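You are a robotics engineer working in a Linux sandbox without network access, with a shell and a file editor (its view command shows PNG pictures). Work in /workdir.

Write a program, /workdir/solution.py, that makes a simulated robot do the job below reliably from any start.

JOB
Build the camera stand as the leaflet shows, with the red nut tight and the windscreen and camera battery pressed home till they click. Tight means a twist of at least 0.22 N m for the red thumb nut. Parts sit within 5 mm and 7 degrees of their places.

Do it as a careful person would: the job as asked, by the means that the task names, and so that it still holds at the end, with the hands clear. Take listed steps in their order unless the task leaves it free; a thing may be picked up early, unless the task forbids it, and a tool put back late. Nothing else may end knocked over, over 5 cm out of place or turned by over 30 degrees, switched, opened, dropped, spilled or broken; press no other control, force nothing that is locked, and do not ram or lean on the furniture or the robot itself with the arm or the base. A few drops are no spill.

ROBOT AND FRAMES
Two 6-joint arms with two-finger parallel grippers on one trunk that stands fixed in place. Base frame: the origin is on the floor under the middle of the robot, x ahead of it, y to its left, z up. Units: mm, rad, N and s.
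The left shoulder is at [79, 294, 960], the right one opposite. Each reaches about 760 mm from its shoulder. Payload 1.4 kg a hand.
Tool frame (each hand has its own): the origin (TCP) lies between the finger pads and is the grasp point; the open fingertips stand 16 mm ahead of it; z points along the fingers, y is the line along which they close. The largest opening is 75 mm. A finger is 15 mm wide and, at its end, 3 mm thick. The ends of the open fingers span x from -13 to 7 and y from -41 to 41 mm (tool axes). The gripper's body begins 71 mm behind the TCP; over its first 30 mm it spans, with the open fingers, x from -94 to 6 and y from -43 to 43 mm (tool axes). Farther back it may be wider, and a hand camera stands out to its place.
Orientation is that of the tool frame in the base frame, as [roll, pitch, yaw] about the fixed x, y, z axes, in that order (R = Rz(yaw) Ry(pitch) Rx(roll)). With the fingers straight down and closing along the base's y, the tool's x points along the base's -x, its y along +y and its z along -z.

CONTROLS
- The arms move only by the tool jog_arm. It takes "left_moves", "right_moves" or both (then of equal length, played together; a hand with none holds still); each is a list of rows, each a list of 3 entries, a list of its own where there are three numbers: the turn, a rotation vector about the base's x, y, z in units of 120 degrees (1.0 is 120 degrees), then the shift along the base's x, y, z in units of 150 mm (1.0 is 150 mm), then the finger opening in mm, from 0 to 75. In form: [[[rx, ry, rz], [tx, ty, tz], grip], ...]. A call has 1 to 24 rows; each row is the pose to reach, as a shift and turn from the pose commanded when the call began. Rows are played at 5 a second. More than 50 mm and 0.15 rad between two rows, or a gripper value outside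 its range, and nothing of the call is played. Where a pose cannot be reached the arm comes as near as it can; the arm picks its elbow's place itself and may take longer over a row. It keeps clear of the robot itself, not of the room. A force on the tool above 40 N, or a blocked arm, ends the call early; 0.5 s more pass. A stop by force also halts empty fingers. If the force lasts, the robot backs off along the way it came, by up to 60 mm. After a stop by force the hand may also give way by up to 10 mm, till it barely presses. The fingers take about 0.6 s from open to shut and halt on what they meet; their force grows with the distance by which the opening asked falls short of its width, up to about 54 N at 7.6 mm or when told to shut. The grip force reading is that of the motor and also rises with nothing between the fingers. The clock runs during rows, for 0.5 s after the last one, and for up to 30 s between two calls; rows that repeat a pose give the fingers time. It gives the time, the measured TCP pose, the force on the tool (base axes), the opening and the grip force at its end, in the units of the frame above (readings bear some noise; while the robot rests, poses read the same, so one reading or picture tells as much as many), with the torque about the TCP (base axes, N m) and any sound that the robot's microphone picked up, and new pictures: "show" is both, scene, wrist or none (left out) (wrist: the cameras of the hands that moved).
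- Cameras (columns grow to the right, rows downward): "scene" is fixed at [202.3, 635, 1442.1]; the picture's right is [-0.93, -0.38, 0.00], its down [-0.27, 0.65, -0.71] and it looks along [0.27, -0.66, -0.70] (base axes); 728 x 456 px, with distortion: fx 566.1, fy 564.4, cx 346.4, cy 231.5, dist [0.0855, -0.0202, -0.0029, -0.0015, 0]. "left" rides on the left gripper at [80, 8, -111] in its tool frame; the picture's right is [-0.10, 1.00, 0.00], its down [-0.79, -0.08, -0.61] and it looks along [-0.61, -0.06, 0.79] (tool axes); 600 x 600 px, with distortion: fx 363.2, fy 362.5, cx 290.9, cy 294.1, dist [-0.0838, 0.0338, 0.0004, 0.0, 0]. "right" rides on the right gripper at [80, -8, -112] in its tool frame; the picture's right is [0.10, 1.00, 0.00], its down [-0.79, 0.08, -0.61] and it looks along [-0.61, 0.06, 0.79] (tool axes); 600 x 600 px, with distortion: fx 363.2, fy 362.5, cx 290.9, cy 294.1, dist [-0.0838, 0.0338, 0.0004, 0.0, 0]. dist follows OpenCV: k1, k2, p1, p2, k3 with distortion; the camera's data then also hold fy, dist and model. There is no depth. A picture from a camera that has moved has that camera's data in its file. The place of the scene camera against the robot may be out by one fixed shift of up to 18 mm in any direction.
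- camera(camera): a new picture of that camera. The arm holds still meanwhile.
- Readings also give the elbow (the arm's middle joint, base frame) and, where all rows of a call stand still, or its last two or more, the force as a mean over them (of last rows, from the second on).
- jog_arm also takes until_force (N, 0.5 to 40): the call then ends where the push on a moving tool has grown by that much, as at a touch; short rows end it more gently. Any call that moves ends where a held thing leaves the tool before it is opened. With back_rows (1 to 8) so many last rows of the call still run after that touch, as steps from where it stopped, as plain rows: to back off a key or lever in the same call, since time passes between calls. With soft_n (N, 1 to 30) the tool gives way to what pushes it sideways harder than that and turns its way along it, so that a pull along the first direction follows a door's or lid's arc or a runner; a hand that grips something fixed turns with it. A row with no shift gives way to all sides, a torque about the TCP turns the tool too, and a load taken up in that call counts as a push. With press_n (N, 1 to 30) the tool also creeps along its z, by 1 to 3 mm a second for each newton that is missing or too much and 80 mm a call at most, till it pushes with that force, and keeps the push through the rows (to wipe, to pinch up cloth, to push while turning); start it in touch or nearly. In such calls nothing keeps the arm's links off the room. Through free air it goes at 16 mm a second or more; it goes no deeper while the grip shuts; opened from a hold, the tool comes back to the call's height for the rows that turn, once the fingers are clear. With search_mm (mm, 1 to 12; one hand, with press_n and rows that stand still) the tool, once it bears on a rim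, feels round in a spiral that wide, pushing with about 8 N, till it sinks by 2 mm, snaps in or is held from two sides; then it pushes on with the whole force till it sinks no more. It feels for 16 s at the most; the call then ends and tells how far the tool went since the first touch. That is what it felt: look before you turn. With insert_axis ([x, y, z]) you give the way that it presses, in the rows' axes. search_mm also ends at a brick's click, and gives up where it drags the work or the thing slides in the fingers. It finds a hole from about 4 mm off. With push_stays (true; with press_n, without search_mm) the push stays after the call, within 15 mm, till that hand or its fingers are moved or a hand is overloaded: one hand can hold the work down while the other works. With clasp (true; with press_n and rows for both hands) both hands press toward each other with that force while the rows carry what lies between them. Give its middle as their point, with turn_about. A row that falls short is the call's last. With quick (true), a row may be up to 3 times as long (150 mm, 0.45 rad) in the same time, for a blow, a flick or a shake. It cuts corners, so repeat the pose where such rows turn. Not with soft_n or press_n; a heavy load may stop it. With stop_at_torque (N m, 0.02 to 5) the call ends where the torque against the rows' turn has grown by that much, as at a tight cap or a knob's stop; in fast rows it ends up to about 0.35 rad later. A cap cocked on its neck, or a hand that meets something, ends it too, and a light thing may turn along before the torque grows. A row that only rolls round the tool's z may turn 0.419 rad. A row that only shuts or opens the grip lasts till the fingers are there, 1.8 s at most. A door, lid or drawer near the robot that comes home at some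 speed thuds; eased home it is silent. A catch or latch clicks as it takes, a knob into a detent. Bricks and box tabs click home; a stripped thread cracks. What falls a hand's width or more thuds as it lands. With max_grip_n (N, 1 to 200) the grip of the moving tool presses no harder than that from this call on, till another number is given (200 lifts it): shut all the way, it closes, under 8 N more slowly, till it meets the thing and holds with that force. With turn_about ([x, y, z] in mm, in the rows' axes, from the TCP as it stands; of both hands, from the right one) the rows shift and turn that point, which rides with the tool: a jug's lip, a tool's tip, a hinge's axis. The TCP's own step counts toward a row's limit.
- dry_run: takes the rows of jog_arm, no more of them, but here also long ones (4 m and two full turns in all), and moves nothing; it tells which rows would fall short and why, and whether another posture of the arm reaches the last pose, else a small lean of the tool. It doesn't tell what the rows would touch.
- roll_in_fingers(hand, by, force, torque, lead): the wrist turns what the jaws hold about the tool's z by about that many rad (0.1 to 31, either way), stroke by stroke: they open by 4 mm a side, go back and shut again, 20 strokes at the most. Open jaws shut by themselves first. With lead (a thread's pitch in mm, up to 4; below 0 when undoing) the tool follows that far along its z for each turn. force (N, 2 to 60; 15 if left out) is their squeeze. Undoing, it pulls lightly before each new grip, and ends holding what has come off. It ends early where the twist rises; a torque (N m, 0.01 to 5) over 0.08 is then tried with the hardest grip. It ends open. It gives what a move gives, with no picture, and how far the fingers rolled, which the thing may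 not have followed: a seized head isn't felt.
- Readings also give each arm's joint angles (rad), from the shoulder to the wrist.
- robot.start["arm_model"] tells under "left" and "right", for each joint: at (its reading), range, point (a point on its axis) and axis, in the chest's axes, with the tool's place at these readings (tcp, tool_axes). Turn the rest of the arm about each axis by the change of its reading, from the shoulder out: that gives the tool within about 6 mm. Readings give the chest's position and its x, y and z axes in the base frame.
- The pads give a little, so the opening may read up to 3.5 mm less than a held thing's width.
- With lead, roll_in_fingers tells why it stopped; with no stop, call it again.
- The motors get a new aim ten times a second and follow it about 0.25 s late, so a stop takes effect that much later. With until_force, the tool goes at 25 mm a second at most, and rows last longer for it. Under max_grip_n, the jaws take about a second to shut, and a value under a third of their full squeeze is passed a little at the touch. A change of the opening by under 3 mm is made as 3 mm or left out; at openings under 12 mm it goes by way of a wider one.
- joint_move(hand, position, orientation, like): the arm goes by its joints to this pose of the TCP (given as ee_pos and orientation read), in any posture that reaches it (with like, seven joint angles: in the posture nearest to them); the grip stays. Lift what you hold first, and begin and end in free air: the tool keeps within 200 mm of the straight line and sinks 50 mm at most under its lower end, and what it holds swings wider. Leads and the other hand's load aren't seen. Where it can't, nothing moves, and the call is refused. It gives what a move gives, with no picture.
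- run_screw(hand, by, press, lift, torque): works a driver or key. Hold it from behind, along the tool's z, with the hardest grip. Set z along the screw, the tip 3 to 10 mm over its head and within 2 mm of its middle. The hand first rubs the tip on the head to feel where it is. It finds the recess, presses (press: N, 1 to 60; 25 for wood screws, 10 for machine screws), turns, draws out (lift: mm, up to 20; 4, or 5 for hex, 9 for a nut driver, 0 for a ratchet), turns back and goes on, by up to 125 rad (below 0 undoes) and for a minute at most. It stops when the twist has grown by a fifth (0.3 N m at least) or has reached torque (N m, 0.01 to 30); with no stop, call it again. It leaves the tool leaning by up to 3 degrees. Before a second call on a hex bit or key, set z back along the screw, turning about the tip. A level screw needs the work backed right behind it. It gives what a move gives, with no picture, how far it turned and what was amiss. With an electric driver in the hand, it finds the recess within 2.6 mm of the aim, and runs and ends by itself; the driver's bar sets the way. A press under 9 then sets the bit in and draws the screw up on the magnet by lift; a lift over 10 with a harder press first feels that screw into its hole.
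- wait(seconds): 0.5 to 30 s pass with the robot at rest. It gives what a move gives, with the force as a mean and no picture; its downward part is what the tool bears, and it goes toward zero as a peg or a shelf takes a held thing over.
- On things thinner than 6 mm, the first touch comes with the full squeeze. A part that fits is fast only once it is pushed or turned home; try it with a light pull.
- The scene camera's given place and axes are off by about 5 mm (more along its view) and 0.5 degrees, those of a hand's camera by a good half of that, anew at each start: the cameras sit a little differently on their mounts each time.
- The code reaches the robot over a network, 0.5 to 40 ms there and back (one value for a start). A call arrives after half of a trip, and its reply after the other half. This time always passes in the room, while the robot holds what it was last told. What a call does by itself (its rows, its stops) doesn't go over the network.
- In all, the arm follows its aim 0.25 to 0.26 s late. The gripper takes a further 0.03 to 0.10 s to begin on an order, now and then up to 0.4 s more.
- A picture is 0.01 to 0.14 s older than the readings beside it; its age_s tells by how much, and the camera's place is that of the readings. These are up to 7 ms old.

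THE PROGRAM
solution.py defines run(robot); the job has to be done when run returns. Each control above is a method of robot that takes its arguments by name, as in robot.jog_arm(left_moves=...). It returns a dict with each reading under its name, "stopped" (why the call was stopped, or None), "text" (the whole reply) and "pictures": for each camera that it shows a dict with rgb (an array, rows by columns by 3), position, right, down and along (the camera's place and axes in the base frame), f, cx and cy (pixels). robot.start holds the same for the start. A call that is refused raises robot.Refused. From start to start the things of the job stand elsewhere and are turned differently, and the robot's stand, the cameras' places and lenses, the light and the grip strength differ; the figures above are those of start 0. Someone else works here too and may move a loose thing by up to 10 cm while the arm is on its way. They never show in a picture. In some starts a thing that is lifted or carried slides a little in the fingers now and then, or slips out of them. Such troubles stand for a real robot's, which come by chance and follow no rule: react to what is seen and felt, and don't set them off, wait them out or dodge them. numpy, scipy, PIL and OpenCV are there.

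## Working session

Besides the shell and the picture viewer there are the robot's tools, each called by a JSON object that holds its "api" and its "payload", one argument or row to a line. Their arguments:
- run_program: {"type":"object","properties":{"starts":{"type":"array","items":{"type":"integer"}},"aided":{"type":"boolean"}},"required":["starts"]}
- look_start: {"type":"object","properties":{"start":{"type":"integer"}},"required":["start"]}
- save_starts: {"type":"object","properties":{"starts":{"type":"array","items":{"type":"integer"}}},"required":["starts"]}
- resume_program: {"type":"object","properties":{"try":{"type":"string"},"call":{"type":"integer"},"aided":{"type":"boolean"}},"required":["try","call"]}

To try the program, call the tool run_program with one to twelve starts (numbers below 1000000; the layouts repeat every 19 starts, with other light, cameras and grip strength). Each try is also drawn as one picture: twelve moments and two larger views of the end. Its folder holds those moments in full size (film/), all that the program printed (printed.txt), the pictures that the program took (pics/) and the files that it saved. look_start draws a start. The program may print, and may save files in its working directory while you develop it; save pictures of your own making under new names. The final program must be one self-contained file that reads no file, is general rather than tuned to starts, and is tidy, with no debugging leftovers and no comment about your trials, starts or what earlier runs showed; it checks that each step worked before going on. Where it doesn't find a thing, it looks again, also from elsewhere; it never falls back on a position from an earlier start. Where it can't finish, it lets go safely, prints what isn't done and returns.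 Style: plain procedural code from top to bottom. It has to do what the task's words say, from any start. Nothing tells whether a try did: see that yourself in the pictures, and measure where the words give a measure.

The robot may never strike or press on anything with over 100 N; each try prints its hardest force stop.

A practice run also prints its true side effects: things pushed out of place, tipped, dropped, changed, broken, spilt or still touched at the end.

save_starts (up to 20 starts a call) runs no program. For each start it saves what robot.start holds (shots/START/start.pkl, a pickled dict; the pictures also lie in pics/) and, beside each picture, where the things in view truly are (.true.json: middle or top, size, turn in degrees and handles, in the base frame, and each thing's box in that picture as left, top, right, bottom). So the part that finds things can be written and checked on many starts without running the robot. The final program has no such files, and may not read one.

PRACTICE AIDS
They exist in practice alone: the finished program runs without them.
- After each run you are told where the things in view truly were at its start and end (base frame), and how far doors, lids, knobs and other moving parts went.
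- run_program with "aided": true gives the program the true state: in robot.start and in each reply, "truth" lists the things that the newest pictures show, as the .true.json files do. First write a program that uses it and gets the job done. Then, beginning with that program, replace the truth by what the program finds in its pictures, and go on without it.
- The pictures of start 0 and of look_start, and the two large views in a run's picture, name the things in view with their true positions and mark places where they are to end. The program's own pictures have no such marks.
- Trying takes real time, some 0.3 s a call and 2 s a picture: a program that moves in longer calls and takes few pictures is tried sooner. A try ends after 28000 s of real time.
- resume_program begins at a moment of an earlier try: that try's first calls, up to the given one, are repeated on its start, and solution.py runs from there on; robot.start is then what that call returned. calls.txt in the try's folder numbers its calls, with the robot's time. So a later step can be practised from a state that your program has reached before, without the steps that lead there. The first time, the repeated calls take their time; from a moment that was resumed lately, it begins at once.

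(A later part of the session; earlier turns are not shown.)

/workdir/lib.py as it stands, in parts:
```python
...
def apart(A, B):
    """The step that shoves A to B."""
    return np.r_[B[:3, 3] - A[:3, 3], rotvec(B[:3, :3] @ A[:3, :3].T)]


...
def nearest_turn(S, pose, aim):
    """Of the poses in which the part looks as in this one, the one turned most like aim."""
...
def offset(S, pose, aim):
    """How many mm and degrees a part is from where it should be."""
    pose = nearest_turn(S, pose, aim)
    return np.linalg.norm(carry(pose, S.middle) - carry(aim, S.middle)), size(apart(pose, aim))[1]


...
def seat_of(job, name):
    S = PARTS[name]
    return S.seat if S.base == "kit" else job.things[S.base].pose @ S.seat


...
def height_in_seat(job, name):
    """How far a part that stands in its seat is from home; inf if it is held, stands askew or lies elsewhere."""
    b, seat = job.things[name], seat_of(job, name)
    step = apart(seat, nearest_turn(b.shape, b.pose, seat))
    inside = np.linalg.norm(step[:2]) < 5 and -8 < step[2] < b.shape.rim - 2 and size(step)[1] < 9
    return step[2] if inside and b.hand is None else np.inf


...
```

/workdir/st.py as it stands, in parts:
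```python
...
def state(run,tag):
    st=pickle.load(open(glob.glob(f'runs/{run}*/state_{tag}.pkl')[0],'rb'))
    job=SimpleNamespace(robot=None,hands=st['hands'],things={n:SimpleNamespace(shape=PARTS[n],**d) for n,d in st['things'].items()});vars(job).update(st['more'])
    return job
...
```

```bash
cd /workdir && cat src/k_fitting.py src/z_run.py
```

```text
# ---------------------------------------------------------------- putting the parts in

def watch(job, hand, name):
    """Sets the free hand's camera to see the seat from aside, if it can; gives the hands that see it."""
    S, watcher, tool = PARTS[name], job.hands[OTHER[hand.name]], tool_pose(hand)
    entry = raised(seat_of(job, name), S.depth)
    sight = unit((tool @ hand.mount)[:3, 3] - entry[:3, 3])
    keep_off = [(grown(part_of_arm, 22), pose)
                for T in (tool, raised(tool, -S.depth - 20), backed(raised(tool, -S.depth - 20), APPROACH))
                for part_of_arm, pose in arm_solids(hand, postures_for(hand, T)[0], WIDEST)]
    try:
        travel(job, watcher, viewpoint(
            job, watcher, carry(entry, np.vstack([ring(8, 6, 3), ring(8, 6, 15)])), (190, 230, 280, 340),
            lambda back: 2.5 * np.abs(back @ sight) + 2 * np.abs(back[:, 2] - 0.42), (name,), keep_off), WIDEST)
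    except Trouble:
        park(job, watcher)
        return [hand]
    return [hand, watcher]


def with_base(name, spread):
    return ({PARTS[name].base: SEATED} if PARTS[name].base in PARTS else {}) | {name: spread}


def misfit(job, hands, name, height):
    """Sees how the held part stands to its seat; gives the tool pose that has it so far above, and the step to that."""
    b, S, hand = job.things[name], PARTS[name], hands[0]
    views, bodies = observe(job, hands, with_base(name, IN_HAND))
    if not bodies[name].good and not bodies[name].hidden:
        raise Trouble(f"the {name} does not show in the {hand.name} hand")
    pose = place_of(job, b)
    goal = raised(nearest_turn(S, seat_of(job, name), pose), height)
    return goal @ inv(b.pose), apart(pose, goal)


def line_up(job, hands, name):
    """Brings the held part just over its seat's mouth; gives the tool pose in which it would be home."""
    hand, b, height = hands[0], job.things[name], PARTS[name].depth + 5
    for tolerance in (0.7, 0.9, 1.2, np.inf):
        pose, step = misfit(job, hands, name, height)
        if max(np.linalg.norm(step[:2]), abs(step[2]) / 4, size(step)[1] / 2) < tolerance:
            return raised(pose, -height)
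        home_in(job, hand, pose, b.pose[:3, 3])


def shake(job, hand, tip, radius):
    """Circles and twists a little about the commanded pose, so that a part pressed on a rim slips in."""
    lever, aim = frame(tip), hand.aim
    play(job, hand, [shove(aim @ lever, np.sin(t) * np.r_[radius * np.cos(7 * t), radius * np.sin(7 * t), 0, 0, 0,
                                                        0.05 * np.sin(5 * t)]) @ inv(lever)
                     for t in np.linspace(0, np.pi, 24)])


def clicked(job):
    return "snap" in job.heard or "click" in job.heard


def ease_off(job, hand):
    play(job, hand, steps_to(hand.aim, apart(hand.aim, hand.read), 4, 0.03))


def sink(job, hand, home):
    """Lowers the held part into its seat, shaking it on the rim and leaning on it inside; gives the height left."""
    S, tip = PARTS[hand.load], job.things[hand.load].pose[:3, 3]

    def height():
        return carry(tool_pose(hand), tip)[2] - carry(home, tip)[2]

    start, slack, top = tool_pose(hand), apart(hand.read, hand.aim), height()
    now, force, shakes, job.heard = top, 0, [2, 3.5], ""
    snaps_in = S.clicks and not S.give
    for _ in range(30):
        outside = now > S.rim - 1.5
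        goal = max(now - (4 if force else 11), S.rim - (1 if force else 4) if outside else S.slack - 2)
        aim = leaning(hand, shove(reading_at(hand, raised(start, goal - top)), slack), tip, force)
        play(job, hand, steps_to(hand.aim, apart(hand.aim, aim), 2, 0.02) + [aim] * 2)
        before, now = now, height()
        if clicked(job) or now < S.slack + 1.5 + force / 3 and not snaps_in:
            break
        if before - now > 2:
            continue
        if now < S.rim - 2 or not force:
            force += 2
        elif shakes:
            shake(job, hand, tip, shakes.pop(0))
            now = height()
        else:
            break
        if force > S.push or hand.force[2] > 30:
            break
    if S.clicks and clicked(job):
        job.fast.add(hand.load)
    if force:
        ease_off(job, hand)
    return now


def is_seated(job, name):
    S = PARTS[name]
    return not differ(S, job.things[name].pose, seat_of(job, name), *((5, 9) if name in job.fast else S.play))


def height_in_seat(job, name):
    """How far a part that stands in its seat is from home; inf if it is held, stands askew or lies elsewhere."""
    b, seat = job.things[name], seat_of(job, name)
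    step = apart(seat, nearest_turn(b.shape, b.pose, seat))
    inside = np.linalg.norm(step[:2]) < 5 and -8 < step[2] < b.shape.rim - 2 and size(step)[1] < 9
    return step[2] if inside and b.hand is None else np.inf


def inspect(job, hands, name):
    """Sees where a part that was let go has come to rest and which way it faces, if need be from elsewhere."""
    b, S = job.things[name], PARTS[name]
    views, bodies = observe(job, hands, with_base(name, SETTLING))
    if not bodies[name].good:
        hunt(job, name)
    elif S.facings > 1:
        b.rivals = [(20 * (k == 0), b.pose @ T) for k, T in enumerate(about_z(S.facings))]
        weigh_rivals(job, name, views)
    if S.facings > 1:
        make_sure(job, name)


def put_in(job, name):
    """Brings the held part into its seat and lets it go."""
    b, S = job.things[name], PARTS[name]
    hand = job.hands[b.hand]
    park(job, job.hands[OTHER[hand.name]])
    travel(job, hand, raised(seat_of(job, name), S.depth + 20) @ inv(b.pose))
    hands = watch(job, hand, name)
    for _ in range(3):
        home = line_up(job, hands, name)
        if sink(job, hand, home) < S.rim - 4 or name in job.fast:
            break
        glide(job, hand, raised(home, S.depth + 14), 4)
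    else:
        raise Trouble(f"the {name} does not enter its seat")
    if name not in job.fast:
        step = misfit(job, hands, name, 0)[1]
        if -step[2] > S.rim - 2 or size(step)[1] > 13:
            raise Trouble(f"the {name} slid in the fingers instead of entering its seat")
    let_go(job, hand)
    inspect(job, hands, name)


def press_home(job, name):
    """Presses on a part's top with the shut fingertips, harder and harder, till it clicks."""
    b, S, tip = job.things[name], PARTS[name], np.array([5.6, 0, FINGERTIP])
    top = frame(carry(b.pose, S.corners[:, 2].max() * Z))
    tools = np.array([top @ spin(Z, heading) @ spin(Y, 180 - tilt) @ frame(-tip)
                      for heading in range(-90, 91, 10) for tilt in range(10, 61, 5)])
    costs = {side: tool_costs(hand, tools, np.zeros(len(tools)), 25, obstacles(job, hand, (name,), False), 0)
             + np.linalg.norm(twists(hand, postures_for(hand, tools), tip)[:, 3:], axis=1) / 40
             for side, hand in job.hands.items()}
    hand = job.hands[min(HANDS, key=lambda side: costs[side].min())]
    if costs[hand.name].min() == np.inf:
        raise Trouble(f"the {name} cannot be pressed home")
    pose = tools[costs[hand.name].argmin()]
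    park(job, job.hands[OTHER[hand.name]])
    travel(job, hand, raised(pose, 20), 0)
    observe(job, [hand], with_base(name, SETTLING))
    pose = frame(carry(b.pose, S.corners[:, 2].max() * Z)) @ inv(top) @ pose
    home_in(job, hand, raised(pose, 3), tip)
    spot, base, job.heard = carry(reading_at(hand, pose), tip), hand.aim, ""
    for force in range(2, 36 if S.clicks else 10, 3):
        miss = spot - carry(hand.read, tip)
        base = frame(miss * [0.5, 0.5, 0]) @ raised(base, carry(hand.read, tip)[2] - 2 - carry(base, tip)[2])
        aim = leaning(hand, base, tip, force)
        stopped = play(job, hand, steps_to(hand.aim, apart(hand.aim, aim), 2, 0.03) + [aim] * 3, may_stop=True)
        if clicked(job) or stopped or hand.force[2] > 33:
            break
    if clicked(job) or hand.force[2] > 28:
        job.fast.add(name)
    ease_off(job, hand)
    glide(job, hand, raised(tool_pose(hand), 25), 6)
    inspect(job, [hand], name)


TIGHT, NUT_PITCH = 0.38, 1.0
NUT_GRIP, NUT_TIP, NUT_OPENING = 16.0, np.array([0, 0, FINGERTIP - 6]), 43.0


def round_nut(centre, tilt, headings):
    return np.array([frame(centre) @ spin(Z, heading) @ spin(Y, 180 - tilt) @ frame(-NUT_TIP) for heading in headings])


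def widest_stroke(job):
    """The hand, its tilt and the headings, clockwise, that let it turn the nut farthest in one stroke."""
    centre, headings, best = carry(seat_of(job, "nut"), NUT_GRIP * Z), np.arange(120, -121, -6), (0,)
    for hand, tilt in product(job.hands.values(), (35, 40, 45, 50, 55)):
        tools = round_nut(centre, tilt, headings)
        free = tool_costs(hand, tools, np.full(len(tools), 33.0), 7, obstacles(job, hand, ("nut",), False), 10) < np.inf
        for stretch in np.split(np.arange(len(free)), np.flatnonzero(~free)):
            stretch = stretch[free[stretch]]
            stretch = stretch[max(0, len(stretch) - 19) // 2:][:19]
            if len(stretch) - abs(tilt - 44) / 10 > best[0]:
                best = len(stretch) - abs(tilt - 44) / 10, hand, tilt, headings[stretch]
    if best[0] < 5:
        raise Trouble("no hand has room to turn the nut")
    return best[1:]


def twist_on(hand):
    return (hand.torque - np.cross(hand.read[:3, :3] @ NUT_TIP / 1000, hand.force))[2]


def screw_down(job):
    """Turns the nut stroke by stroke, at last in small steps, till it takes well over the twist that is asked."""
    b, spread = job.things["nut"], (0.5, 0.5, 2, 1, 1, 8)
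    hand, tilt, headings = widest_stroke(job)
    park(job, job.hands[OTHER[hand.name]])
    travel(job, hand, backed(round_nut(carry(b.pose, NUT_GRIP * Z), tilt, headings)[0], 30), NUT_OPENING)
    observe(job, [hand], {"nut": spread, "post": SEATED})
    glide(job, hand, round_nut(carry(b.pose, NUT_GRIP * Z), tilt, headings)[0], 5)
    idle, near, twist = [0.15], False, 0
    for stroke in range(int(3600 / np.ptp(headings))):
        poses = [reading_at(hand, T) for T in round_nut(carry(b.pose, NUT_GRIP * Z), tilt, headings)]
        hand.grip = 0
        if near:
            set_grip(job, hand, 0, max_grip_n=200)
            for pose in poses[1:]:
                play(job, hand, [pose] * 3)
                twist = twist_on(hand) - np.median(idle)
                if twist > TIGHT:
                    break
        else:
            near = play(job, hand, [hand.aim, *poses[1:], poses[-1]], may_stop=True, max_grip_n=25, stop_at_torque=0.15)
            idle.append(twist_on(hand))
            near = near or idle[-1] > np.median(idle) + 0.12
        held = 28 < hand.width < 36
        if near:
            play(job, hand, [hand.read])
        if twist > TIGHT or not held:
            break
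        hand.grip, k = NUT_OPENING, np.argmin([size(apart(hand.read, T))[1] for T in poses])
        play(job, hand, [hand.aim, *poses[k::-1], poses[0]], max_grip_n=200)
        b.pose = raised(b.pose, NUT_PITCH * (headings[k] - headings[0]) / 360)
        if stroke % 5 == 4:
            observe(job, [hand], {"nut": spread, "post": SEATED, "arm": SETTLING})
    hand.held_width = 34
    back_off(job, hand)
    observe(job, [hand], {"nut": spread, "post": SEATED, "arm": SETTLING})
    if not (held and twist > TIGHT):
        raise Trouble("the nut does not come tight")
    job.fast.add("nut")


def bring_home(job, name):
    """Picks a part up, changes the grasp till it suits the seat, and puts the part in."""
    b = job.things[name]
    for _ in range(6):
        if b.hand is None:
            pick_up(job, name)
        (cost,), (turned,) = seating_costs(job, name, present_grasp(job, name))[b.hand]
        if cost < np.inf:
            b.pose = b.pose @ inv(turned)
            return put_in(job, name)
        regrasp(job, name)
    raise Trouble(f"the {name} does not come to lie well in a hand")


# ---------------------------------------------------------------- the job

ATTEMPTS = 7


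def survey(job):
    """Finds the cameras' places on the hands, the kit and all the parts."""
    for hand in job.hands.values():
        hand.kit = frame((450, 50, 745))
        fit_mount(hand, view(job.robot.start["pictures"][hand.name], hand.name))
    job.things["unknown"] = body(solid([*LOW_THINGS.pieces, box(30, 190, 50, 300, 0, 192)]), np.eye(4))
    views = []
    park(job, job.hands["right"])
    for name, spots in (("left", ((-110, 150), (50, 280))), ("right", ((-120, -130), (0, -320), (130, -100)))):
        views.append(find_kit(job, name))
        hand = job.hands[name]
        if name == "left":
            job.hands["right"].kit = hand.kit
        for spot in spots:
            travel(job, hand, viewpoint(job, hand, square(30, 30, 75, spot), (270, 320, 370), from_above))
            views.append(look(job, hand))
        park(job, hand)
    del job.things["unknown"]
    for name in ("post", "microphone", "diffuser", "nut", "arm", "windscreen", "battery", "lamp", "camera"):
        found = search(job, name, views, holder_poses(PARTS[name]))
        if found:
            adopt(job, name, found)
        else:
            attempt(job, hunt, name, views)
    return views


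def attempt(job, step, *arguments):
    """Does a step and tells whether it went through."""
    try:
        step(job, *arguments)
        return True
    except (Trouble, job.robot.Refused, ValueError, LookupError, cv2.error) as trouble:
        print(f"{step.__name__}: {trouble}")
        return False


def get_clear(job, hand):
    """Takes a hand out of what it was doing: a loaded one rises, an empty one opens and draws back."""
    ease_off(job, hand)
    if hand.load in job.fast:
        let_go(job, hand)
    elif hand.load:
        withdraw(job, hand, raised(tool_pose(hand), PARTS[hand.load].depth + 15), 5)
    elif clearance(hand, posture(hand)[None], obstacles(job, hand), hand.width)[0] < 12 or hand.grip == 0:
        hand.held_width = hand.width
        back_off(job, hand)


def put_aside(job, hand):
    """Lays the held part down on a free spot: on one of its sides if the hand can do that, else as it hangs."""
    name, b = hand.load, job.things[hand.load]
    S, hanging = b.shape, frame(R=place_of(job, b)[:3, :3])
    hanging = frame(-carry(hanging, S.middle) * [1, 1, 0] - carry(hanging, S.corners)[:, 2].min() * Z) @ hanging
    poses = [pose @ T for pose in resting_poses(job, name, S.rests[:max(S.firm, 1)], 6) for T in S.turns]
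    poses += resting_poses(job, name, [hanging], 6)
    tools = np.reshape([raised(pose, height) @ inv(b.pose) for height in (3, 10, 25) for pose in poses], (-1, 4, 4))
    costs = tool_costs(hand, tools, np.full(len(tools), hand.held_width), 30, None, 10)
    for k in np.flatnonzero(costs < np.inf):
        if tool_costs(hand, tools[k:k + 1], np.array([hand.held_width]), 30, obstacles(job, hand, (), False), 10) < np.inf:
            park(job, job.hands[OTHER[hand.name]])
            travel(job, hand, raised(tools[k], 30))
            glide(job, hand, raised(tools[k], -2), 4)
            return let_go(job, hand)
    raise Trouble(f"there is no place to lay the {name} down")


def recover(job, name, tries):
    """Frees the hands after trouble and finds out anew where the part is."""
    for hand in sorted(job.hands.values(), key=lambda hand: hand.load is not None):
        hand.shunned.append(tool_pose(hand))
        attempt(job, get_clear, hand)
    for hand in job.hands.values():
        if hand.load and (not attempt(job, check_hold, hand) or tries % 2 == 0 and PARTS[name].firm):
            put_aside(job, hand)
    if not any(hand.load for hand in job.hands.values()):
        hunt(job, name)


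def mount(job, name, tries):
    """Does what is left to do for one part and checks the outcome."""
    S = PARTS[name]
    if tries:
        recover(job, name, tries)
    elif name not in job.things:
        hunt(job, name)
    if height_in_seat(job, name) == np.inf or tries % 3 == 2 and name != "nut" and not is_seated(job, name):
        job.fast.discard(name)
        bring_home(job, name)
    height = height_in_seat(job, name)
    if height < np.inf and name == "nut":
        screw_down(job)
    elif height < np.inf and (name not in job.fast if S.clicks else height > S.play[0] - 1):
        press_home(job, name)
    if not is_seated(job, name) or S.clicks and name not in job.fast:
        raise Trouble(f"the {name} does not sit in its place")
    job.done.add(name)
    for hand in job.hands.values():
        hand.shunned = []


def build(job):
    for name in PARTS:
        if name not in job.done and not any(attempt(job, mount, name, tries) for tries in range(ATTEMPTS)):
            raise Trouble(f"giving up on the {name}")


def run(robot):
    job = SimpleNamespace(robot=robot, hands={name: new_hand(name, robot.start) for name in HANDS},
                          things={}, lost={}, fast=set(), done=set(), heard="")
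    if attempt(job, survey):
        attempt(job, build)
    for hand in job.hands.values():
        if len(job.done) < len(PARTS):
            attempt(job, get_clear, hand)
        if hand.load:
            attempt(job, put_aside, hand)
    for hand in job.hands.values():
        attempt(job, park, hand)
    left = [name for name in PARTS if name not in job.done]
    print("Not done: " + ", ".join(left) if left else "The camera stand is built.")
```

```bash
cd /workdir && cat lg && grep -n "" runs/037_start62/log.txt | sed -n '/\[6[0-9] /,/\[89 /p' | cut -c1-220 | head -70
```

```text
#!/bin/bash
# lg RUN [pattern] : short log
for d in /workdir/runs/$1*/; do echo "== $(basename $d)"; grep -E "${2:-TROUBLE|DONE|END|hunt|hand_over|set_down|put_aside|shake|press_home|Error|heard}" $d/log.txt | cut -c1-${W:-170}; done
40:[62 152s] home_in 3 (0.1 0.7 1.5|-0.0 -0.0 0.1)
41:[64 152s] o025 r kit0.92 (-0.0 -0.3 -0.6|-0.0 0.1 -0.0) l kit0.91 (0.3 0.9 0.0|-0.0 0.0 0.0) lamp 0.88/639 (-0.1 -0.0 -0.0|-0.0 0.1 -0.0) diffuser 0.90/240 (0.1 0.0 -0.1|0.2 0.1 0.1)
42:[64 152s] misfit 42 (0.5 0.9 1.9|-0.0 -0.0 0.6) F [ 4.3  4.2 -0.2]
43:[68 160s] sink 4 reached 12.5 (-0.5 -1.0 12.5|0.0 -0.1 -0.7) F [3.2 2.5 1.5]
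44:[70 160s] o027 r kit0.93 (0.7 -0.2 0.1|0.1 -0.1 -0.0) l kit0.88 (0.1 0.6 0.0|-0.0 0.0 -0.0) lamp 0.88/626 (0.1 0.1 0.0|0.1 -0.1 -0.1) diffuser 0.98/125 (-0.1 0.0 0.1|-0.0 0.1 -0.0)
45:[70 160s] misfit 0 (-1.7 0.3 -12.7|0.7 0.1 -0.2) F [3.2 2.5 1.5]
46:[70 160s] let_go F [3.2 2.5 1.5] slack (0.4 0.5 -1.4|-0.3 0.0 0.1)
47:[74 163s] o029 r kit0.93 (0.3 -1.3 -0.9|-0.1 0.1 -0.1) l kit0.91 (0.2 0.6 0.0|-0.0 0.0 -0.0) lamp 0.98/427 (0.1 -0.1 0.2|-0.1 -0.1 0.0) diffuser 0.87/151 (-1.1 0.0 -0.0|-0.0 1.9 0.0)
48:[74 163s] TROUBLE mount:2402 mount:2259 Trouble('the diffuser does not sit in its place')
49:[74 163s] STATE diffuser1 74
50:[76 166s] hunt diffuser
51:[79 174s]   look_at v030 left [53.8 76.4 99.8] kit 0.86
52:[79 174s]   adopt diffuser [ 53.5  79.9 104. ] up [ 0.  -0.1  1. ] 0.87 0.15 141 [108]
53:[81 178s]   look_at v031 left [53.4 77.6 99.6] kit 0.90
54:[81 178s]   adopt diffuser [53.1 75.7 98.4] up [-0.1 -0.   1. ] 0.92 0.40 284 [201]
55:[81 178s] TROUBLE mount:2402 mount:2259 Trouble('the diffuser does not sit in its place')
56:[81 178s] STATE diffuser2 81
57:[83 182s] hunt diffuser
58:[85 186s]   look_at v032 left [53.8 76.4 99.8] kit 0.88
59:[85 186s]   adopt diffuser [ 50.1  77.  105.4] up [ 0.1 -0.1  1. ] 0.81 -0.17 170 [113, 111]
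60:[88 195s]   look_at v033 left [ 50.1  74.9 101. ] kit 0.89
61:[88 195s]   adopt diffuser [ 54.1  76.6 100.9] up [ 0. -0.  1.] 0.93 0.06 266 [193]
62:[88 195s] DONE diffuser offset 1.1 mm 1.3 deg
63:[88 195s] STATE microphone 88
64:[88 195s] make_sure microphone [211] [] calls 0 changed False
65:[89 203s] take microphone right w16.0 slant[0. 0. 0.]0 p[ 117.6 -271.    59.4] tilt61 az15 grasp [-2.3  0.  59.4] [ 0.9  0.  -0.5]
```

```bash
cd /workdir && cat dev.py mk.py om.py drop.py
```

```text
# ======== practice only ========
import pickle, time, traceback, os, base64, sys
np.set_printoptions(precision=1, suppress=True, linewidth=220)
LOGF = open("log.txt", "w", buffering=1)
DEV = SimpleNamespace(calls=0, time=0, job=None, n=0, depth=0, views=[], last=None)
def say(*a): print(f"[{DEV.calls} {DEV.time:.0f}s]" + " " * DEV.depth, *a, file=LOGF)
def short(s): return "(%.1f %.1f %.1f|%.1f %.1f %.1f)" % (*s[:3], *np.degrees(s[3:6]))
class Spy:
    def __init__(s, robot): s.r = robot; s.start = robot.start; s.Refused = robot.Refused
    def __getattr__(s, k):
        f = getattr(s.r, k)
        def g(**kw):
            r = f(**kw); DEV.calls += 1; DEV.time = r.get("time", DEV.time); DEV.last = r
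            if k != "camera":
                extra = [l for l in r["text"].split("\n") if not l.startswith(("left_", "right_", "chest", "time", "left joints", "right joints"))]
                opts = {a: b for a, b in kw.items() if not a.endswith("_moves")}
                h = "left" if "left_moves" in kw or kw.get("hand") == "left" else "right"
                if extra or r["stopped"]:
                    say("   >", k, h, opts, "F", r.get(h + "_wrist_force"), "T", r.get(h + "_wrist_torque"), "w", r.get(h + "_width"), r.get(h + "_gripper_force"), "|", extra)
            return r
        return g
def traced(name, tell):
    f = globals()[name]
    def g(*a, **k):
        say(name, tell(*a, **k)); DEV.depth += 0
        try: return f(*a, **k)
        finally: DEV.depth -= 1
    globals()[name] = g
def tilt_of(T): return "p%s tilt%.0f az%.0f" % (T[:3, 3], np.degrees(np.arccos(-T[2, 2])), np.degrees(np.arctan2(T[1, 2], T[0, 2])))
traced("take", lambda job, hand, name, grasp, width, slant=np.eye(4): f"{name} {hand.name} w{width} slant{np.degrees(rotvec(slant)).round()}{slant[2, 3]:.0f} {tilt_of(place_of(job, job.things[name]) @ grasp)} grasp {grasp[:3, 3]} {grasp[:3, 2]}")
traced("put_in", lambda job, name: f"{name} {tilt_of(seat_of(job, name) @ inv(job.things[name].pose))}")
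traced("set_down", lambda job, hand, pose: f"{pose[:3, 3]}")
traced("hand_over", lambda job, giver, grasp, width, meeting: f"{tilt_of(meeting @ inv(job.things[giver.load].pose))}")
traced("let_go", lambda job, hand: f"F {hand.force} slack {short(apart(hand.read, hand.aim))}")
_play = play
PLAYS = open("plays.pkl", "wb")
def play(job, hand, poses, *a, **k):
    try: return _play(job, hand, poses, *a, **k)
    finally:
        pickle.dump(dict(call=DEV.calls, hand=hand.name, aim=hand.aim, last=poses[-1], read=hand.read, force=hand.force, torque=hand.torque, load=hand.load, width=hand.width,
                         joints=DEV.last.get(hand.name + "_joint angles"), still=len(poses) > 1 and np.allclose(poses[-1], poses[-2])), PLAYS); PLAYS.flush()
_view = view
def view(picture, hand):
    V = _view(picture, hand); V.raw = picture["rgb"]; V.pic = {k: v for k, v in picture.items() if k != "rgb"}
    return V
def draw(V, items, centre, half, px=260):
    c = pixels(V, np.array(centre, float)); hw = half * 363 / np.linalg.norm(lens_pose(V)[:3, 3] - centre); sc = px / (2 * hw)
    up = pixels(V, np.array(centre, float) + Z) - c; a = np.degrees(np.arctan2(up[0], -up[1]))
    A = cv2.getRotationMatrix2D((float(c[0]), float(c[1])), a, sc); A[:, 2] += px / 2 - c
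    im = cv2.warpAffine((255 * (V.raw[:, :, ::-1] / 255.) ** 0.7).astype(np.uint8), A, (px, px), flags=cv2.INTER_CUBIC)
    for S, T in items:
        i = edges_in_sight(V, S, T, [(o.shape, body_pose(V, o), 1) for o in V.robot])[::2]
        for u in pixels(V, carry(T, S.P[i])) @ A[:, :2].T + A[:, 2]: cv2.circle(im, (int(u[0] * 8), int(u[1] * 8)), 4, (255, 0, 255), -1, cv2.LINE_AA, 3)
    return im
def keep_view(V, job, tag):
    DEV.n += 1
    things = {n: (b.hand, b.pose, place_of(job, b)) for n, b in job.things.items() if n in PARTS}
    pickle.dump(dict(pic=dict(V.pic, rgb=cv2.imencode(".png", V.raw)[1]), hand=V.hand, tool=V.tool, mount=V.mount, doubt=V.doubt, things=things, white=V.white, tag=tag,
                     robot=[(o.hand, o.pose, [(p["low"], p["high"]) for p in o.shape.pieces]) for o in V.robot]), open("v%03d.pkl" % DEV.n, "wb"))
_observe = observe
def observe(job, hands, spreads):
    before = [tool_pose(h) for h in hands]
    views, bodies = _observe(job, hands, spreads)
    ims = []
    for V in views:
        keep_view(V, job, list(spreads))
        poses = [(b.shape, next(W.tool for W in views if W.hand == b.hand) @ b.pose if b.hand else b.pose) for b in bodies.values()][::-1]
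        S, T = poses[0]
        ims.append(draw(V, poses, carry(T, S.middle) if len(views) == 1 else (T[:3, 3] * 2 + carry(T, S.middle)) / 3, min(S.radius + 15, 60)))
    cv2.imwrite("o%03d.jpg" % DEV.n, np.hstack(ims))
    say(f"o{DEV.n:03d}", " ".join(f"{V.hand[0]} kit{V.share:.2f} {short(apart(T, V.tool))}" for V, T in zip(views, before)), " ".join(f"{n} {b.share:.2f}/{b.seen} {short(b.went)}" for n, b in bodies.items()))
    return views, bodies
_misfit = misfit
def misfit(job, hands, name, height):
    pose, step = _misfit(job, hands, name, height); say("misfit", height, short(step), "F", hands[0].force); return pose, step
_home_in = home_in
def home_in(job, hand, pose, tip, **k):
    c = DEV.calls; _home_in(job, hand, pose, tip, **k); say("home_in", DEV.calls - c, short(apart(tool_pose(hand) @ frame(tip), pose @ frame(tip))))
_sink = sink
def sink(job, hand, home):
    c = DEV.calls; r = _sink(job, hand, home); say("sink", DEV.calls - c, "reached %.1f" % r, short(apart(home, tool_pose(hand))), "F", hand.force); return r
_leaning = leaning
def leaning(hand, pose, tip, force):
    if force: say("  lean", force, "tip", carry(tool_pose(hand), tip), "F", hand.force)
    return _leaning(hand, pose, tip, force)
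_twist_on = twist_on
def twist_on(hand):
    t = _twist_on(hand); say("  twist %.2f w %.1f" % (t, hand.width)); return t
traced("press_home", lambda job, name: name)
traced("hunt", lambda job, name, views=(): name)
traced("put_aside", lambda job, hand: hand.load)
_adopt = adopt
def adopt(job, name, found):
    _adopt(job, name, found); b = found[0]; say("  adopt", name, carry(b.pose, b.shape.middle), "up", b.pose[2, :3], "%.2f %.2f %d" % (b.share, b.match, b.seen), [round(float(b.score)) for b in found[:3]])
_look_at = look_at
def look_at(job, points, *a):
    V = _look_at(job, points, *a); keep_view(V, job, "look_at"); say("  look_at v%03d" % DEV.n, V.hand, points.mean(0), "kit %.2f" % V.share); return V
def attempt(job, step, *arguments):
    try:
        step(job, *arguments); return True
    except (Trouble, job.robot.Refused, ValueError, LookupError, cv2.error) as trouble:
        say("TROUBLE", *[f"{f.name}:{f.lineno}" for f in traceback.extract_tb(sys.exc_info()[2]) if f.name != "g"][1:], repr(trouble)); print(f"[{DEV.calls}] {trouble}"[:110]); return False
_hollow_match = hollow_match; DEV.hollow = []
def hollow_match(V, S, pose, others):
    h = _hollow_match(V, S, pose, others); DEV.hollow.append(round(float(h), 1)); return h
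_make_sure = make_sure
def make_sure(job, name):
    b = job.things[name]; r = [round(float(s)) for s, _ in b.rivals]; T = b.pose; c = DEV.calls; _make_sure(job, name); say("make_sure", name, r, DEV.hollow, "calls", DEV.calls - c, "changed", differ(b.shape, T, b.pose, 6, 25))
traced("shake", lambda job, hand, tip, radius: f"{radius} slack {short(apart(hand.read, hand.aim))} F {hand.force}")
def snapshot(job, tag):
    state = dict(hands=job.hands, things={n: {k: v for k, v in vars(b).items() if k != "shape"} for n, b in job.things.items() if n in PARTS}, calls=DEV.calls, n=DEV.n,
                 more={k: v for k, v in vars(job).items() if k not in ("robot", "hands", "things", "views")})
    pickle.dump(state, open(f"state_{tag}.pkl", "wb")); say("STATE", tag, DEV.calls)
_mount = mount
def mount(job, name, tries):
    snapshot(job, name + (str(tries) if tries else "")); _mount(job, name, tries + RESUMED.pop(name, 0))
    say("DONE", name, "offset %.1f mm %.1f deg" % offset(PARTS[name], job.things[name].pose, seat_of(job, name)))
    if name == STOP_AFTER: raise SystemExit
RESUMED = {}
_survey = survey
def survey(job):
    DEV.job = job
    if STATE is None:
        views = _survey(job)
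        for V in views: keep_view(V, job, "survey")
        say("survey", " ".join("%.2f" % V.share for V in views), "missing", [n for n in PARTS if n not in job.things])
        return views
    st = pickle.loads(base64.b64decode(STATE))
    job.hands = st["hands"]; job.things = {n: SimpleNamespace(shape=PARTS[n], **d) for n, d in st["things"].items()}; vars(job).update(st["more"]); DEV.calls = st["calls"]; DEV.n = st["n"]
    if FROM[-1].isdigit(): RESUMED[FROM[:-1]] = int(FROM[-1])
_run = run
def run(robot):
    t = time.time()
    try: _run(Spy(robot)); snapshot(DEV.job, 'end')
    except SystemExit: snapshot(DEV.job, 'end')
    except Exception:
        say(*[f"{f.name}:{f.lineno}" for f in traceback.extract_tb(sys.exc_info()[2])], repr(sys.exc_info()[1])); print(repr(sys.exc_info()[1]))
        if DEV.job: snapshot(DEV.job, "end")
    say("END real %.0f s" % (time.time() - t))
STATE, FROM, STOP_AFTER = None, None, None
"""python mk.py [stop=NAME] [from=RUN:NAME] [add=file]  -> solution.py (practice build) and lib.py"""
import sys,glob,base64,pickle
o=dict(a.split('=') for a in sys.argv[1:])
src=''.join(open(f).read() for f in sorted(glob.glob('src/*.py')));open('lib.py','w').write(src)
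if 'final' in o: open('solution.py','w').write(src);sys.exit()
s=src+open('dev.py').read()
if 'stop' in o: s+=f'STOP_AFTER={o["stop"]!r}\n'
if 'from' in o:
    run,name=o['from'].split(':');f=glob.glob(f'runs/{run}*/state_{name}.pkl')[0];d=open(f,'rb').read()
    s+=f'STATE={base64.b64encode(d)!r}\nFROM={name!r}\n';print('resume',f.split('/')[1],'call',pickle.loads(d)['calls'])
if 'add' in o: s+=open(o['add']).read()
open('solution.py','w').write(s);compile(s,'solution.py','exec')
import sys,glob,cv2,numpy as np
run=glob.glob(f'runs/{sys.argv[1]}*')[0];ims=[]
for n in sys.argv[2:]:
    im=cv2.imread(f'{run}/o{int(n):03d}.jpg');cv2.putText(im,n,(3,14),0,0.5,(0,255,255),1);ims+=np.hsplit(im,im.shape[1]//im.shape[0])
c=min(4,len(ims))
while len(ims)%c: ims.append(0*ims[0])
cv2.imwrite('tmp/m.png',np.vstack([np.hstack(ims[i:i+c]) for i in range(0,len(ims),c)]))

# practice test of the recovery: the fingers are opened on purpose while some parts are carried
_play2 = play
DROP = SimpleNamespace(names=None, rng=None)
def play(job, hand, poses, *a, **k):
    if DROP.names is None:
        DROP.rng = np.random.default_rng(int(abs(job.robot.start["left_ee_pos"][0] * 1000 + job.robot.start["right_ee_pos"][1] * 77 + job.robot.start["pictures"]["left"]["rgb"].sum()) % 1e9))
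        DROP.names = set(DROP.rng.choice(list(PARTS), 3, replace=False, p=np.array([1, 2, 2, 1, 2, 1, 1, 1, 1]) / 12)); say("TEST DROPS", DROP.names)
    if hand.load in DROP.names and len(poses) > 7 and sys._getframe(1).f_code.co_name == "travel":
        DROP.names.discard(hand.load); n = int(DROP.rng.integers(1, max(2, len(poses) * 2 // 3)))
        _play2(job, hand, poses[:n], *a, **k)
        name = hand.load; say("TEST DROP", name, carry(place_of(job, job.things[name]), PARTS[name].middle))
        hand.grip = min(75, hand.width + 30); _play2(job, hand, [poses[n - 1]] * 4); hand.grip = 0
        return _play2(job, hand, [poses[n - 1]] * 4, *a, **k) or _play2(job, hand, poses[n:], *a, **k)
    return _play2(job, hand, poses, *a, **k)
```

```bash
cd /workdir && python om.py 037_start62 27 29 && cat vw.py st.py ed.py k7.py
```

```text
from lib import *
import pickle,glob,sys
np.set_printoptions(precision=2,suppress=True,linewidth=200)
def load(run,n):
    d=pickle.load(open(glob.glob(f'runs/{run}*/v{n:03d}.pkl')[0],'rb'));raw=cv2.imdecode(d['pic']['rgb'],1)
    V=view(dict(d['pic'],rgb=raw),d['hand']);V.raw=raw;V.tool,V.mount,V.doubt,V.white,V.things,V.tag=d['tool'],d['mount'],d['doubt'],d['white'],d['things'],d['tag']
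    V.robot=[body(solid([prism(a,b) for a,b in ps]),T,h) for h,T,ps in d['robot']]
    return V
def crop(V,centre,half,px=340,items=(),gamma=.7):
    centre=np.array(centre,float);c=pixels(V,centre);hw=half*363/np.linalg.norm(lens_pose(V)[:3,3]-centre);sc=px/(2*hw)
    up=pixels(V,centre+Z)-c;A=cv2.getRotationMatrix2D((float(c[0]),float(c[1])),np.degrees(np.arctan2(up[0],-up[1])),sc);A[:,2]+=px/2-c
    im=cv2.warpAffine((255*(V.raw[:,:,::-1]/255.)**gamma).astype(np.uint8),A,(px,px),flags=cv2.INTER_CUBIC)
    for S,T in items:
        i=edges_in_sight(V,S,T,[(o.shape,body_pose(V,o),1) for o in V.robot])[::2]
        for u in pixels(V,carry(T,S.P[i]))@A[:,:2].T+A[:,2]: cv2.circle(im,(int(u[0]*8),int(u[1]*8)),4,(255,0,255),-1,cv2.LINE_AA,3)
    return im
def sheet(ims,c=3):
    c=min(c,len(ims));ims=list(ims)
    while len(ims)%c: ims.append(0*ims[0])
    cv2.imwrite('tmp/m.png',np.vstack([np.hstack(ims[i:i+c]) for i in range(0,len(ims),c)]))
if __name__=='__main__':
    sheet([cv2.resize(load(sys.argv[1],int(n)).raw[::-1,::-1,::-1],(400,400),interpolation=cv2.INTER_AREA) for n in sys.argv[2:]])
from lib import *
import lib,pickle,glob,sys,time
np.set_printoptions(precision=2,suppress=True,linewidth=200)
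def state(run,tag):
    st=pickle.load(open(glob.glob(f'runs/{run}*/state_{tag}.pkl')[0],'rb'))
    job=SimpleNamespace(robot=None,hands=st['hands'],things={n:SimpleNamespace(shape=PARTS[n],**d) for n,d in st['things'].items()});vars(job).update(st['more'])
    return job
def tilt_of(T): return "p%s tilt%.0f az%.0f" % (T[:3, 3].round(0), np.degrees(np.arccos(-T[2, 2])), np.degrees(np.arctan2(T[1, 2], T[0, 2])))
def why(job,hand,T,width,lift,by,skip):
    solids=obstacles(job,hand,skip,False)
    qs=[postures_for(hand,t[None]) for t in (T,backed(T,APPROACH),raised(T,lift))]
    return tilt_of(T),'q',qs[0][0],'margin',[round(leeway(q)[0],2) for q in qs],'free',[round(clearance(hand,q,solids,opened(width,by))[0],1) for q in qs]
def sub(f,*pairs):
    f='/workdir/'+f;s=open(f).read()
    for a,b in zip(pairs[::2],pairs[1::2]):
        assert s.count(a)==1,(f,a,s.count(a));s=s.replace(a,b)
    open(f,'w').write(s)
def cut(f,a,b,new):
    f='/workdir/'+f;s=open(f).read();i=s.index(a);j=s.index(b,i) if b else len(s);open(f,'w').write(s[:i]+new+s[j:])
"""python k7.py RUN PART v1 v2 ... : search on saved views"""
from vw import *
import time
def find(run,name,ns,show=True):
    views=[load(run,n) for n in ns];job=SimpleNamespace(hands={},things={n:body(PARTS[n],t[2]) for n,t in views[0].things.items() if n!=name})
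    t=time.time();f=search(job,name,views,holder_poses(PARTS[name]))
    print(run,name,ns,'%.0fs'%(time.time()-t),*['\n     %s up %s %.2f/%.2f/%d area %d patch %d borne %d score %d'%(carry(b.pose,b.shape.middle).round(1),b.pose[2,:3].round(2),b.share,b.match,b.seen,b.area,b.patch,b.borne,b.score) for b in f[:2]])
    return views,f
if __name__=='__main__':
  if len(sys.argv)>1: find(sys.argv[1],sys.argv[2],[int(a) for a in sys.argv[3:]])
  else:
    for s,name,nss in ((100,'diffuser',[[27],[27,28]]),(101,'diffuser',[[19],[19,20]]),(103,'diffuser',[[24],[24,25]]),(102,'microphone',[[40],[44],[49],[51],[56],[58]]),(104,'microphone',[[41],[41,42],[43],[49,50],[54,55]]),(106,'microphone',[[35],[36],[41,42]]),(107,'microphone',[[33],[34],[38,39],[43],[44],[46,47]])):
        for ns in nss: find(f'030_start{s}',name,ns)
```

View /workdir/tmp/m.png

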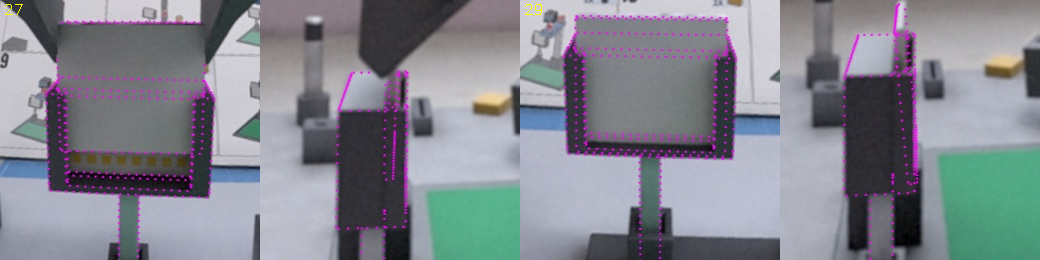

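```bash
cd /workdir && cat > tmp/q.py <<'E'
import sys; sys.path.insert(0,'/workdir')
from st import *
for tag in ('diffuser1','diffuser2','microphone'):
    job=state('037_start62',tag);b=job.things['diffuser'];seat=seat_of(job,'diffuser')
    p=nearest_turn(b.shape,b.pose,seat);s=apart(seat,p)
    print(tag,s[:3],np.degrees(s[3:]),offset(b.shape,b.pose,seat),'lamp',apart(seat_of(job,'lamp'),job.things['lamp'].pose)*[1,1,1,57,57,57],height_in_seat(job,'diffuser'))
E
python tmp/q.py; grep -h "DONE diffuser" runs/03[357]_*/log.txt | awk '{print $6,$8}' | sort -n | tr '\n' ';'
```

```text
diffuser1 [-3.2  -0.37 -1.07] [0.14 5.68 0.11] (np.float64(1.4239841737604213), np.float64(5.6830343476354805)) lamp [ 0.12  0.12  0.34 -0.05 -0.26 -0.68] -1.0673871187359225
diffuser2 [-3.33 -0.92 -1.31] [-0.51  5.81 -0.32] (np.float64(1.7544248777877318), np.float64(5.845105879640236)) lamp [ 0.12  0.12  0.34 -0.05 -0.26 -0.68] -1.3067770668849477
microphone [0.8  0.13 1.11] [-0.14 -1.23  0.23] (np.float64(1.1411100531302651), np.float64(1.255270015034561)) lamp [ 0.12  0.12  0.34 -0.05 -0.26 -0.68] 1.1050491471124388
0.5 2.4;0.8 2.3;0.8 4.0;0.9 0.5;0.9 1.3;0.9 4.6;1.0 2.0;1.0 2.3;1.0 2.7;1.0 3.3;1.0 4.3;1.1 1.2;1.1 1.3;1.1 1.5;1.1 1.9;1.1 2.3;1.1 3.0;1.1 4.3;1.2 1.4;1.2 1.5;1.2 1.6;1.2 2.0;1.2 3.0;1.3 2.4;1.3 2.6;1.3 2.6;1.3 3.1;1.3 4.8;1.6 3.1;1.8 1.3;2.0 1.5;2.0 3.4;2.2 1.9;2.3 1.6;2.4 4.6;2.8 2.0;
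```

```bash
cd /workdir && ./lg 037_start66 "TROUBLE|take|hunt|adopt|DONE" | head -20; ./lg 037_start71 "TROUBLE|take camera|hunt|adopt|DONE c|set_down|hand_over|put_in c| > " | tail -22; ./lg 037 "heard: (snap|click)|DONE (wind|batt)" | grep -c heard;  ./lg 037 "heard: thud"|grep -B1 thud
```

```text
== 037_start66
[19 51s]   adopt post [104.7 174.8  95.8] up [0. 0. 1.] 0.89 0.18 660 [432]
[19 51s]   adopt microphone [ 120.1 -270.1   45.1] up [ 0. -0.  1.] 0.92 0.49 514 [432]
[19 51s]   adopt diffuser [  30.5 -254.7   25.6] up [0. 0. 1.] 0.80 0.14 377 [213]
[19 51s]   adopt nut [-170.1  140.1    6.5] up [0. 0. 1.] 0.94 0.90 300 [525, 464, 439]
[19 51s]   adopt arm [  9.9 274.5  11.3] up [ 0. -0.  1.] 0.89 0.60 1552 [1780, 1568]
[19 51s]   adopt windscreen [-38.3 142.4  15. ] up [-1. -0. -0.] 0.92 0.80 603 [929, 929]
[19 51s]   adopt battery [ 168.4 -270.2    6.2] up [-1. -0. -0.] 0.97 0.81 303 [586]
[19 51s]   adopt lamp [143.1  85.4  11.5] up [1. 0. 0.] 0.88 0.91 1242 [1604, 1331]
[19 51s] hunt camera
[25 151s]   adopt camera [-130.6 -155.4   36.6] up [-0.   1.   0.1] 0.61 0.76 1579 [1189, 1046, 1029]
[28 188s]   adopt camera [-140.  -157.1   29.1] up [-0.  0.  1.] 0.84 0.90 2219 [2290, 1956, 1743]
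[29 222s] take lamp left w62.0 slant[-5. -0. 19.]-0 p[149.3 114.7  19.6] tilt15 az78 grasp [ 7.4  0.  82. ] [-1.   0.   0.3]
[35 234s] TROUBLE mount:2402 mount:2252 bring_home:2150 pick_up:1832 take:1776 Trouble('the left hand did not get hold of the lamp')
[39 238s] hunt lamp
[41 242s]   adopt lamp [142.1  89.1  11.9] up [ 1. -0.  0.] 0.82 0.96 389 [479]
[43 246s]   adopt lamp [142.7  89.6  11.7] up [ 1.  0. -0.] 0.87 0.98 600 [782]
[43 246s] take lamp left w8.0 slant[6. 0. 0.]0 p[131.4  55.1  23.2] tilt30 az71 grasp [11.   0.  15.6] [-0.9  0.   0.5]
[54 269s] take lamp right w39.5 slant[0. 0. 0.]0 p[-125.6   56.7  108.4] tilt77 az89 grasp [ -3.7 -22.8  84. ] [0.9 0.5 0. ]
[94 336s] DONE lamp offset 0.5 mm 0.6 deg
[18 47s]   adopt lamp [  66.3 -178.2   12.6] up [ 1.  0. -0.] 0.85 0.92 1637 [2370, 1865]
[18 47s]   adopt camera [-134.2   -3.6   29.1] up [-0.  0.  1.] 0.83 0.68 1352 [1273, 1245, 1071]
[25 89s] hand_over p[-145.6 -277.9  184.4] tilt54 az88
[161 348s]    > jog_arm left {} F [1.2, -1.5, 16.1] T [0.07, 0.1, -0.04] w 0.0 39.5 | ['heard: snap']
[301 754s]    > jog_arm left {'max_grip_n': 25, 'stop_at_torque': 0.15} F [-5.0, 2.9, -2.8] T [-0.04, -0.09, -0.11] w 33.1 22.4 | ['stopped in row 7 (left hand): the torq
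[316 772s] TROUBLE mount:2402 mount:2252 bring_home:2150 pick_up:1828 make_sure:2394 make_sure:1823 Trouble('the camera is not where it was')
[318 774s] hunt camera
[320 778s]   adopt camera [-118.5  -36.9   20.8] up [ 0. -1. -0.] 0.77 0.88 389 [402, 308, 290]
[322 786s]   adopt camera [-118.9  -36.9   20.4] up [ 0. -1.  0.] 0.81 0.67 695 [680, 546, 476]
[323 791s] take camera right w40.0 slant[0. 0. 0.]0 p[-124.5  -27.5   23.1] tilt1 az37 grasp [ 0.  -2.7 40. ] [0. 1. 0.]
[331 805s] put_in camera p[-19.4  -2.  199.8] tilt90 az89
[332 808s]    > jog_arm right {} F [0.0, 0.7, -0.7] T [0.01, 0.0, 0.01] w 0.0 34.0 | ['stopped in row 5 (right hand): the held thing left the tool; the commanded pose is 
[332 808s] TROUBLE mount:2402 mount:2252 bring_home:2154 put_in:2026 travel:961 play:2324 play:829 Trouble('the camera slipped out of the right hand')
[336 812s] hunt camera
[339 822s]   adopt camera [-116.4    1.2   20.3] up [-0.  1.  0.] 0.87 0.84 305 [388, 388, 350]
[341 829s]   adopt camera [-116.2    1.1   20.2] up [-0. -1.  0.] 0.86 0.84 683 [759, 641, 522]
[341 829s] take camera left w40.0 slant[0. 0. 0.]0 p[-120.5   13.2   22.3] tilt44 az-71 grasp [ 0.  -1.9 41.9] [ 0.   0.7 -0.7]
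[350 848s] set_down [-110.  160.    0.]
[356 863s] take camera left w40.0 slant[0. 0. 0.]0 p[-114.7  162.7   45.4] tilt45 az-30 grasp [-5.4  0.  45.4] [ 0.7  0.  -0.7]
[364 877s] put_in camera p[-24.8   2.2 207.3] tilt46 az-2
[382 904s] DONE camera offset 0.3 mm 0.9 deg
[415 966s]    > jog_arm right {} F [-1.0, -0.8, 14.6] T [-0.02, 0.06, 0.12] w 24.1 51.0 | ['heard: snap']
24
```

```bash
cd /workdir && ls runs | cut -c1-3 | uniq -c | tr '\n' ' '; echo; grep -H "TROUBLE" runs/02[6-9]_*/log.txt runs/03[357]_*/log.txt | sed -E 's/.*(Trouble|Error|Refused)\((.*)\)/\2/' | sed -E 's/left|right/H/' | cut -c1-70 | sort | uniq -c | sort -rn | head -40; grep -H "slipped" runs/02[6-9]_*/log.txt runs/03[357]_*/log.txt | sed -E 's/runs\/(.*)\/log.txt:(\[[0-9]+).* ([a-z_]+):[0-9]+ ([a-z_]+):[0-9]+ play:[0-9]+ play.*the ([a-z]+) slipped.*/\1 \2 \3 \4 \5/' | cut -c1-100
```

```text
      1 002       1 003       1 004       1 005       1 006       2 007      12 008       1 009       1 010       1 011       1 012       1 013       1 014       1 015       1 016       1 017       1 018       1 019       1 020       1 021       1 022       1 023       1 024       1 025       3 026       1 027       8 028      12 029       8 030       1 031      10 032      12 033       1 034      12 035       1 036      12 037 
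     11 'the windscreen does not enter its seat'
      9 'the H hand met something on its way to the battery'
      7 'no grasp leads the lamp to its place'
      7 'no free way for the H arm'
      5 'the diffuser does not sit in its place'
      5 'the battery is not to be found'
      4 'the H hand did not get hold of the battery'
      4 'giving up on the battery'
      3 'the diffuser is not where it was'
      3 'the diffuser does not enter its seat'
      3 'the camera slipped out of the H hand'
      3 'the battery is not where it was'
      3 'the battery does not enter its seat'
      3 'no grasp leads the diffuser to its place'
      2 'the post does not show in the H hand'
      2 'the nut is not where it was'
      2 'the nut does not show in the H hand'
      2 'the lamp slipped out of the H hand'
      2 'the camera is not where it was'
      2 'the battery slipped out of the H hand'
      2 'the battery does not show in the H hand'
      2 'the arm slipped out of the H hand'
      2 'the arm is not where it was'
      2 'the H hand did not get hold of the lamp'
      2 "a pose is out of the H arm's reach"
      1 'the windscreen is not where it was'
      1 'the windscreen does not sit in its place'
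      1 'the lamp is not where it was'
      1 'the lamp does not come to lie well in a hand'
      1 'the camera does not come to lie well in a hand'
      1 'the battery does not sit in its place'
      1 'the H hand did not get hold of the diffuser'
      1 'the H arm was stopped: stopped in row 7 (right hand): the arm was blo
      1 'the H arm was stopped: stopped in row 6 (right hand): the arm was blo
      1 'the H arm was stopped: stopped in row 12 (right hand): the force on t
      1 'the H arm does not get through'
      1 'giving up on the windscreen'
      1 'giving up on the lamp'
      1 'giving up on the diffuser'
028_start29 [337 put_in travel camera
033_start41 [494 set_down travel camera
033_start45 [30 hand_over travel lamp
035_start52 [27 hand_over travel lamp
035_start55 [228 set_down travel arm
035_start55 [260 put_in travel arm
035_start55 [424 set_down travel battery
035_start57 [578 put_in travel battery
037_start71 [332 put_in travel camera
```

```bash
cd /workdir && cat > lint.py <<'E'
import ast,collections,re
src=open('lib.py').read();tree=ast.parse(src)
loads=collections.Counter(n.id for n in ast.walk(tree) if isinstance(n,ast.Name) and isinstance(n.ctx,ast.Load))
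for n in tree.body:
    names=[n.name] if isinstance(n,(ast.FunctionDef,ast.ClassDef)) else [t.id for x in getattr(n,'targets',[]) for t in ast.walk(x) if isinstance(t,ast.Name)] if isinstance(n,ast.Assign) else [a.asname or a.name for a in n.names] if isinstance(n,(ast.Import,ast.ImportFrom)) else []
    for k in names:
        if not loads[k]: print('unused global',k)
for f in ast.walk(tree):
    if isinstance(f,ast.FunctionDef):
        l={n.id for n in ast.walk(f) if isinstance(n,ast.Name) and isinstance(n.ctx,ast.Load)}
        s={n.id for n in ast.walk(f) if isinstance(n,ast.Name) and isinstance(n.ctx,ast.Store)}|{a.arg for a in f.args.args}
        if s-l-{'_'}: print('unused local',f.name,s-l-{'_'})
al={n.attr for n in ast.walk(tree) if isinstance(n,ast.Attribute) and isinstance(n.ctx,ast.Load)}
st={n.attr for n in ast.walk(tree) if isinstance(n,ast.Attribute) and isinstance(n.ctx,ast.Store)}|{k.arg for n in ast.walk(tree) if isinstance(n,ast.Call) and ast.unparse(n.func) in('SimpleNamespace','vars(S).update') for k in n.keywords}
print('attrs never read',st-al)
print('no docstring',[f.name for f in tree.body if isinstance(f,ast.FunctionDef) and not ast.get_docstring(f) and f.end_lineno-f.lineno>7])
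for i,l in enumerate(src.split('\n')):
    if len(l)>120: print(i+1,len(l),l.strip()[:60])
E
python lint.py
```

```text
unused global run
unused local lost_load {'job'}
unused local meeting_is_free {'width'}
unused local misfit {'views'}
attrs never read set()
no docstring ['meeting_costs', 'run']
402 123 [painted(p, "silver") for p in (block(10, 10, 0, 160.3), blo
418 124 mouth(square(7.4, 14.4, 58), square(5.9, 12.9, 56.5)), paint
779 121 near = np.flatnonzero((z < high[2]) & (x > low[0]) & (x < hi
796 124 least = np.minimum(room(spread_over(back @ T, fingers), soli
957 123 marks.append(marks[-1] + min(np.clip(1.3 * near, 10, 36), 12
1020 127 trial = fit_kit(wide, others, (14, 10, 7, 5, 3, 2, 1.5, 1, 1
1043 123 np.radians(np.arange(0, 360, 15)), np.radians([12, 25, 40, 5
1066 123 covered = np.any([hidden(S, carry(inv(T), points), carry(inv
1154 121 value = np.minimum((strength - 0.33) / 0.1, (width - np.abs(
1221 121 """For the part's body and its patch, the area in mm2 that h
1261 123 match = sum(cv2.matchTemplate(cut_out(image, corner - pad, w
1317 121 """Whether a part could stay at this pose: it rests on somet
1349 122 usual = max(np.abs(T[2, :3] - b.pose[2, :3]).max() < 0.5 for
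1363 130 return b.seen > 30 and any(b.share > share and b.match > mat
1467 121 if distance(shut, points).min() > 0 and distance(wide, np.vs
1566 123 poses[:, :3, 3] = chance.uniform((-155, -240, 60), (-70, 240
1577 123 gaps[k] = np.minimum(room(spread_over(poses, gripper_skin(se
1578 127 room(spread_over(inv(poses), gripper_skin(first)[::3]), [(gr
1618 125 costs = taking[:, i] + giving[i] + np.where(gaps > 5, takers
1638 122 for cost, k, *_ in handovers(job, S, hand, grasps, varied(gr
1644 123 """Changes to the tool poses, each with its cost, that a par
1648 123 steps += [(np.c_[upward * np.clip(ground(tools[:, :3, 3], 45
1809 122 b.rivals = sorted(((score + gain, pose) for (score, pose), g
1889 124 for passing, _, grasp, width, meeting in handovers(job, S, h
2223 123 if tool_costs(hand, tools[k:k + 1], np.array([hand.held_widt
```

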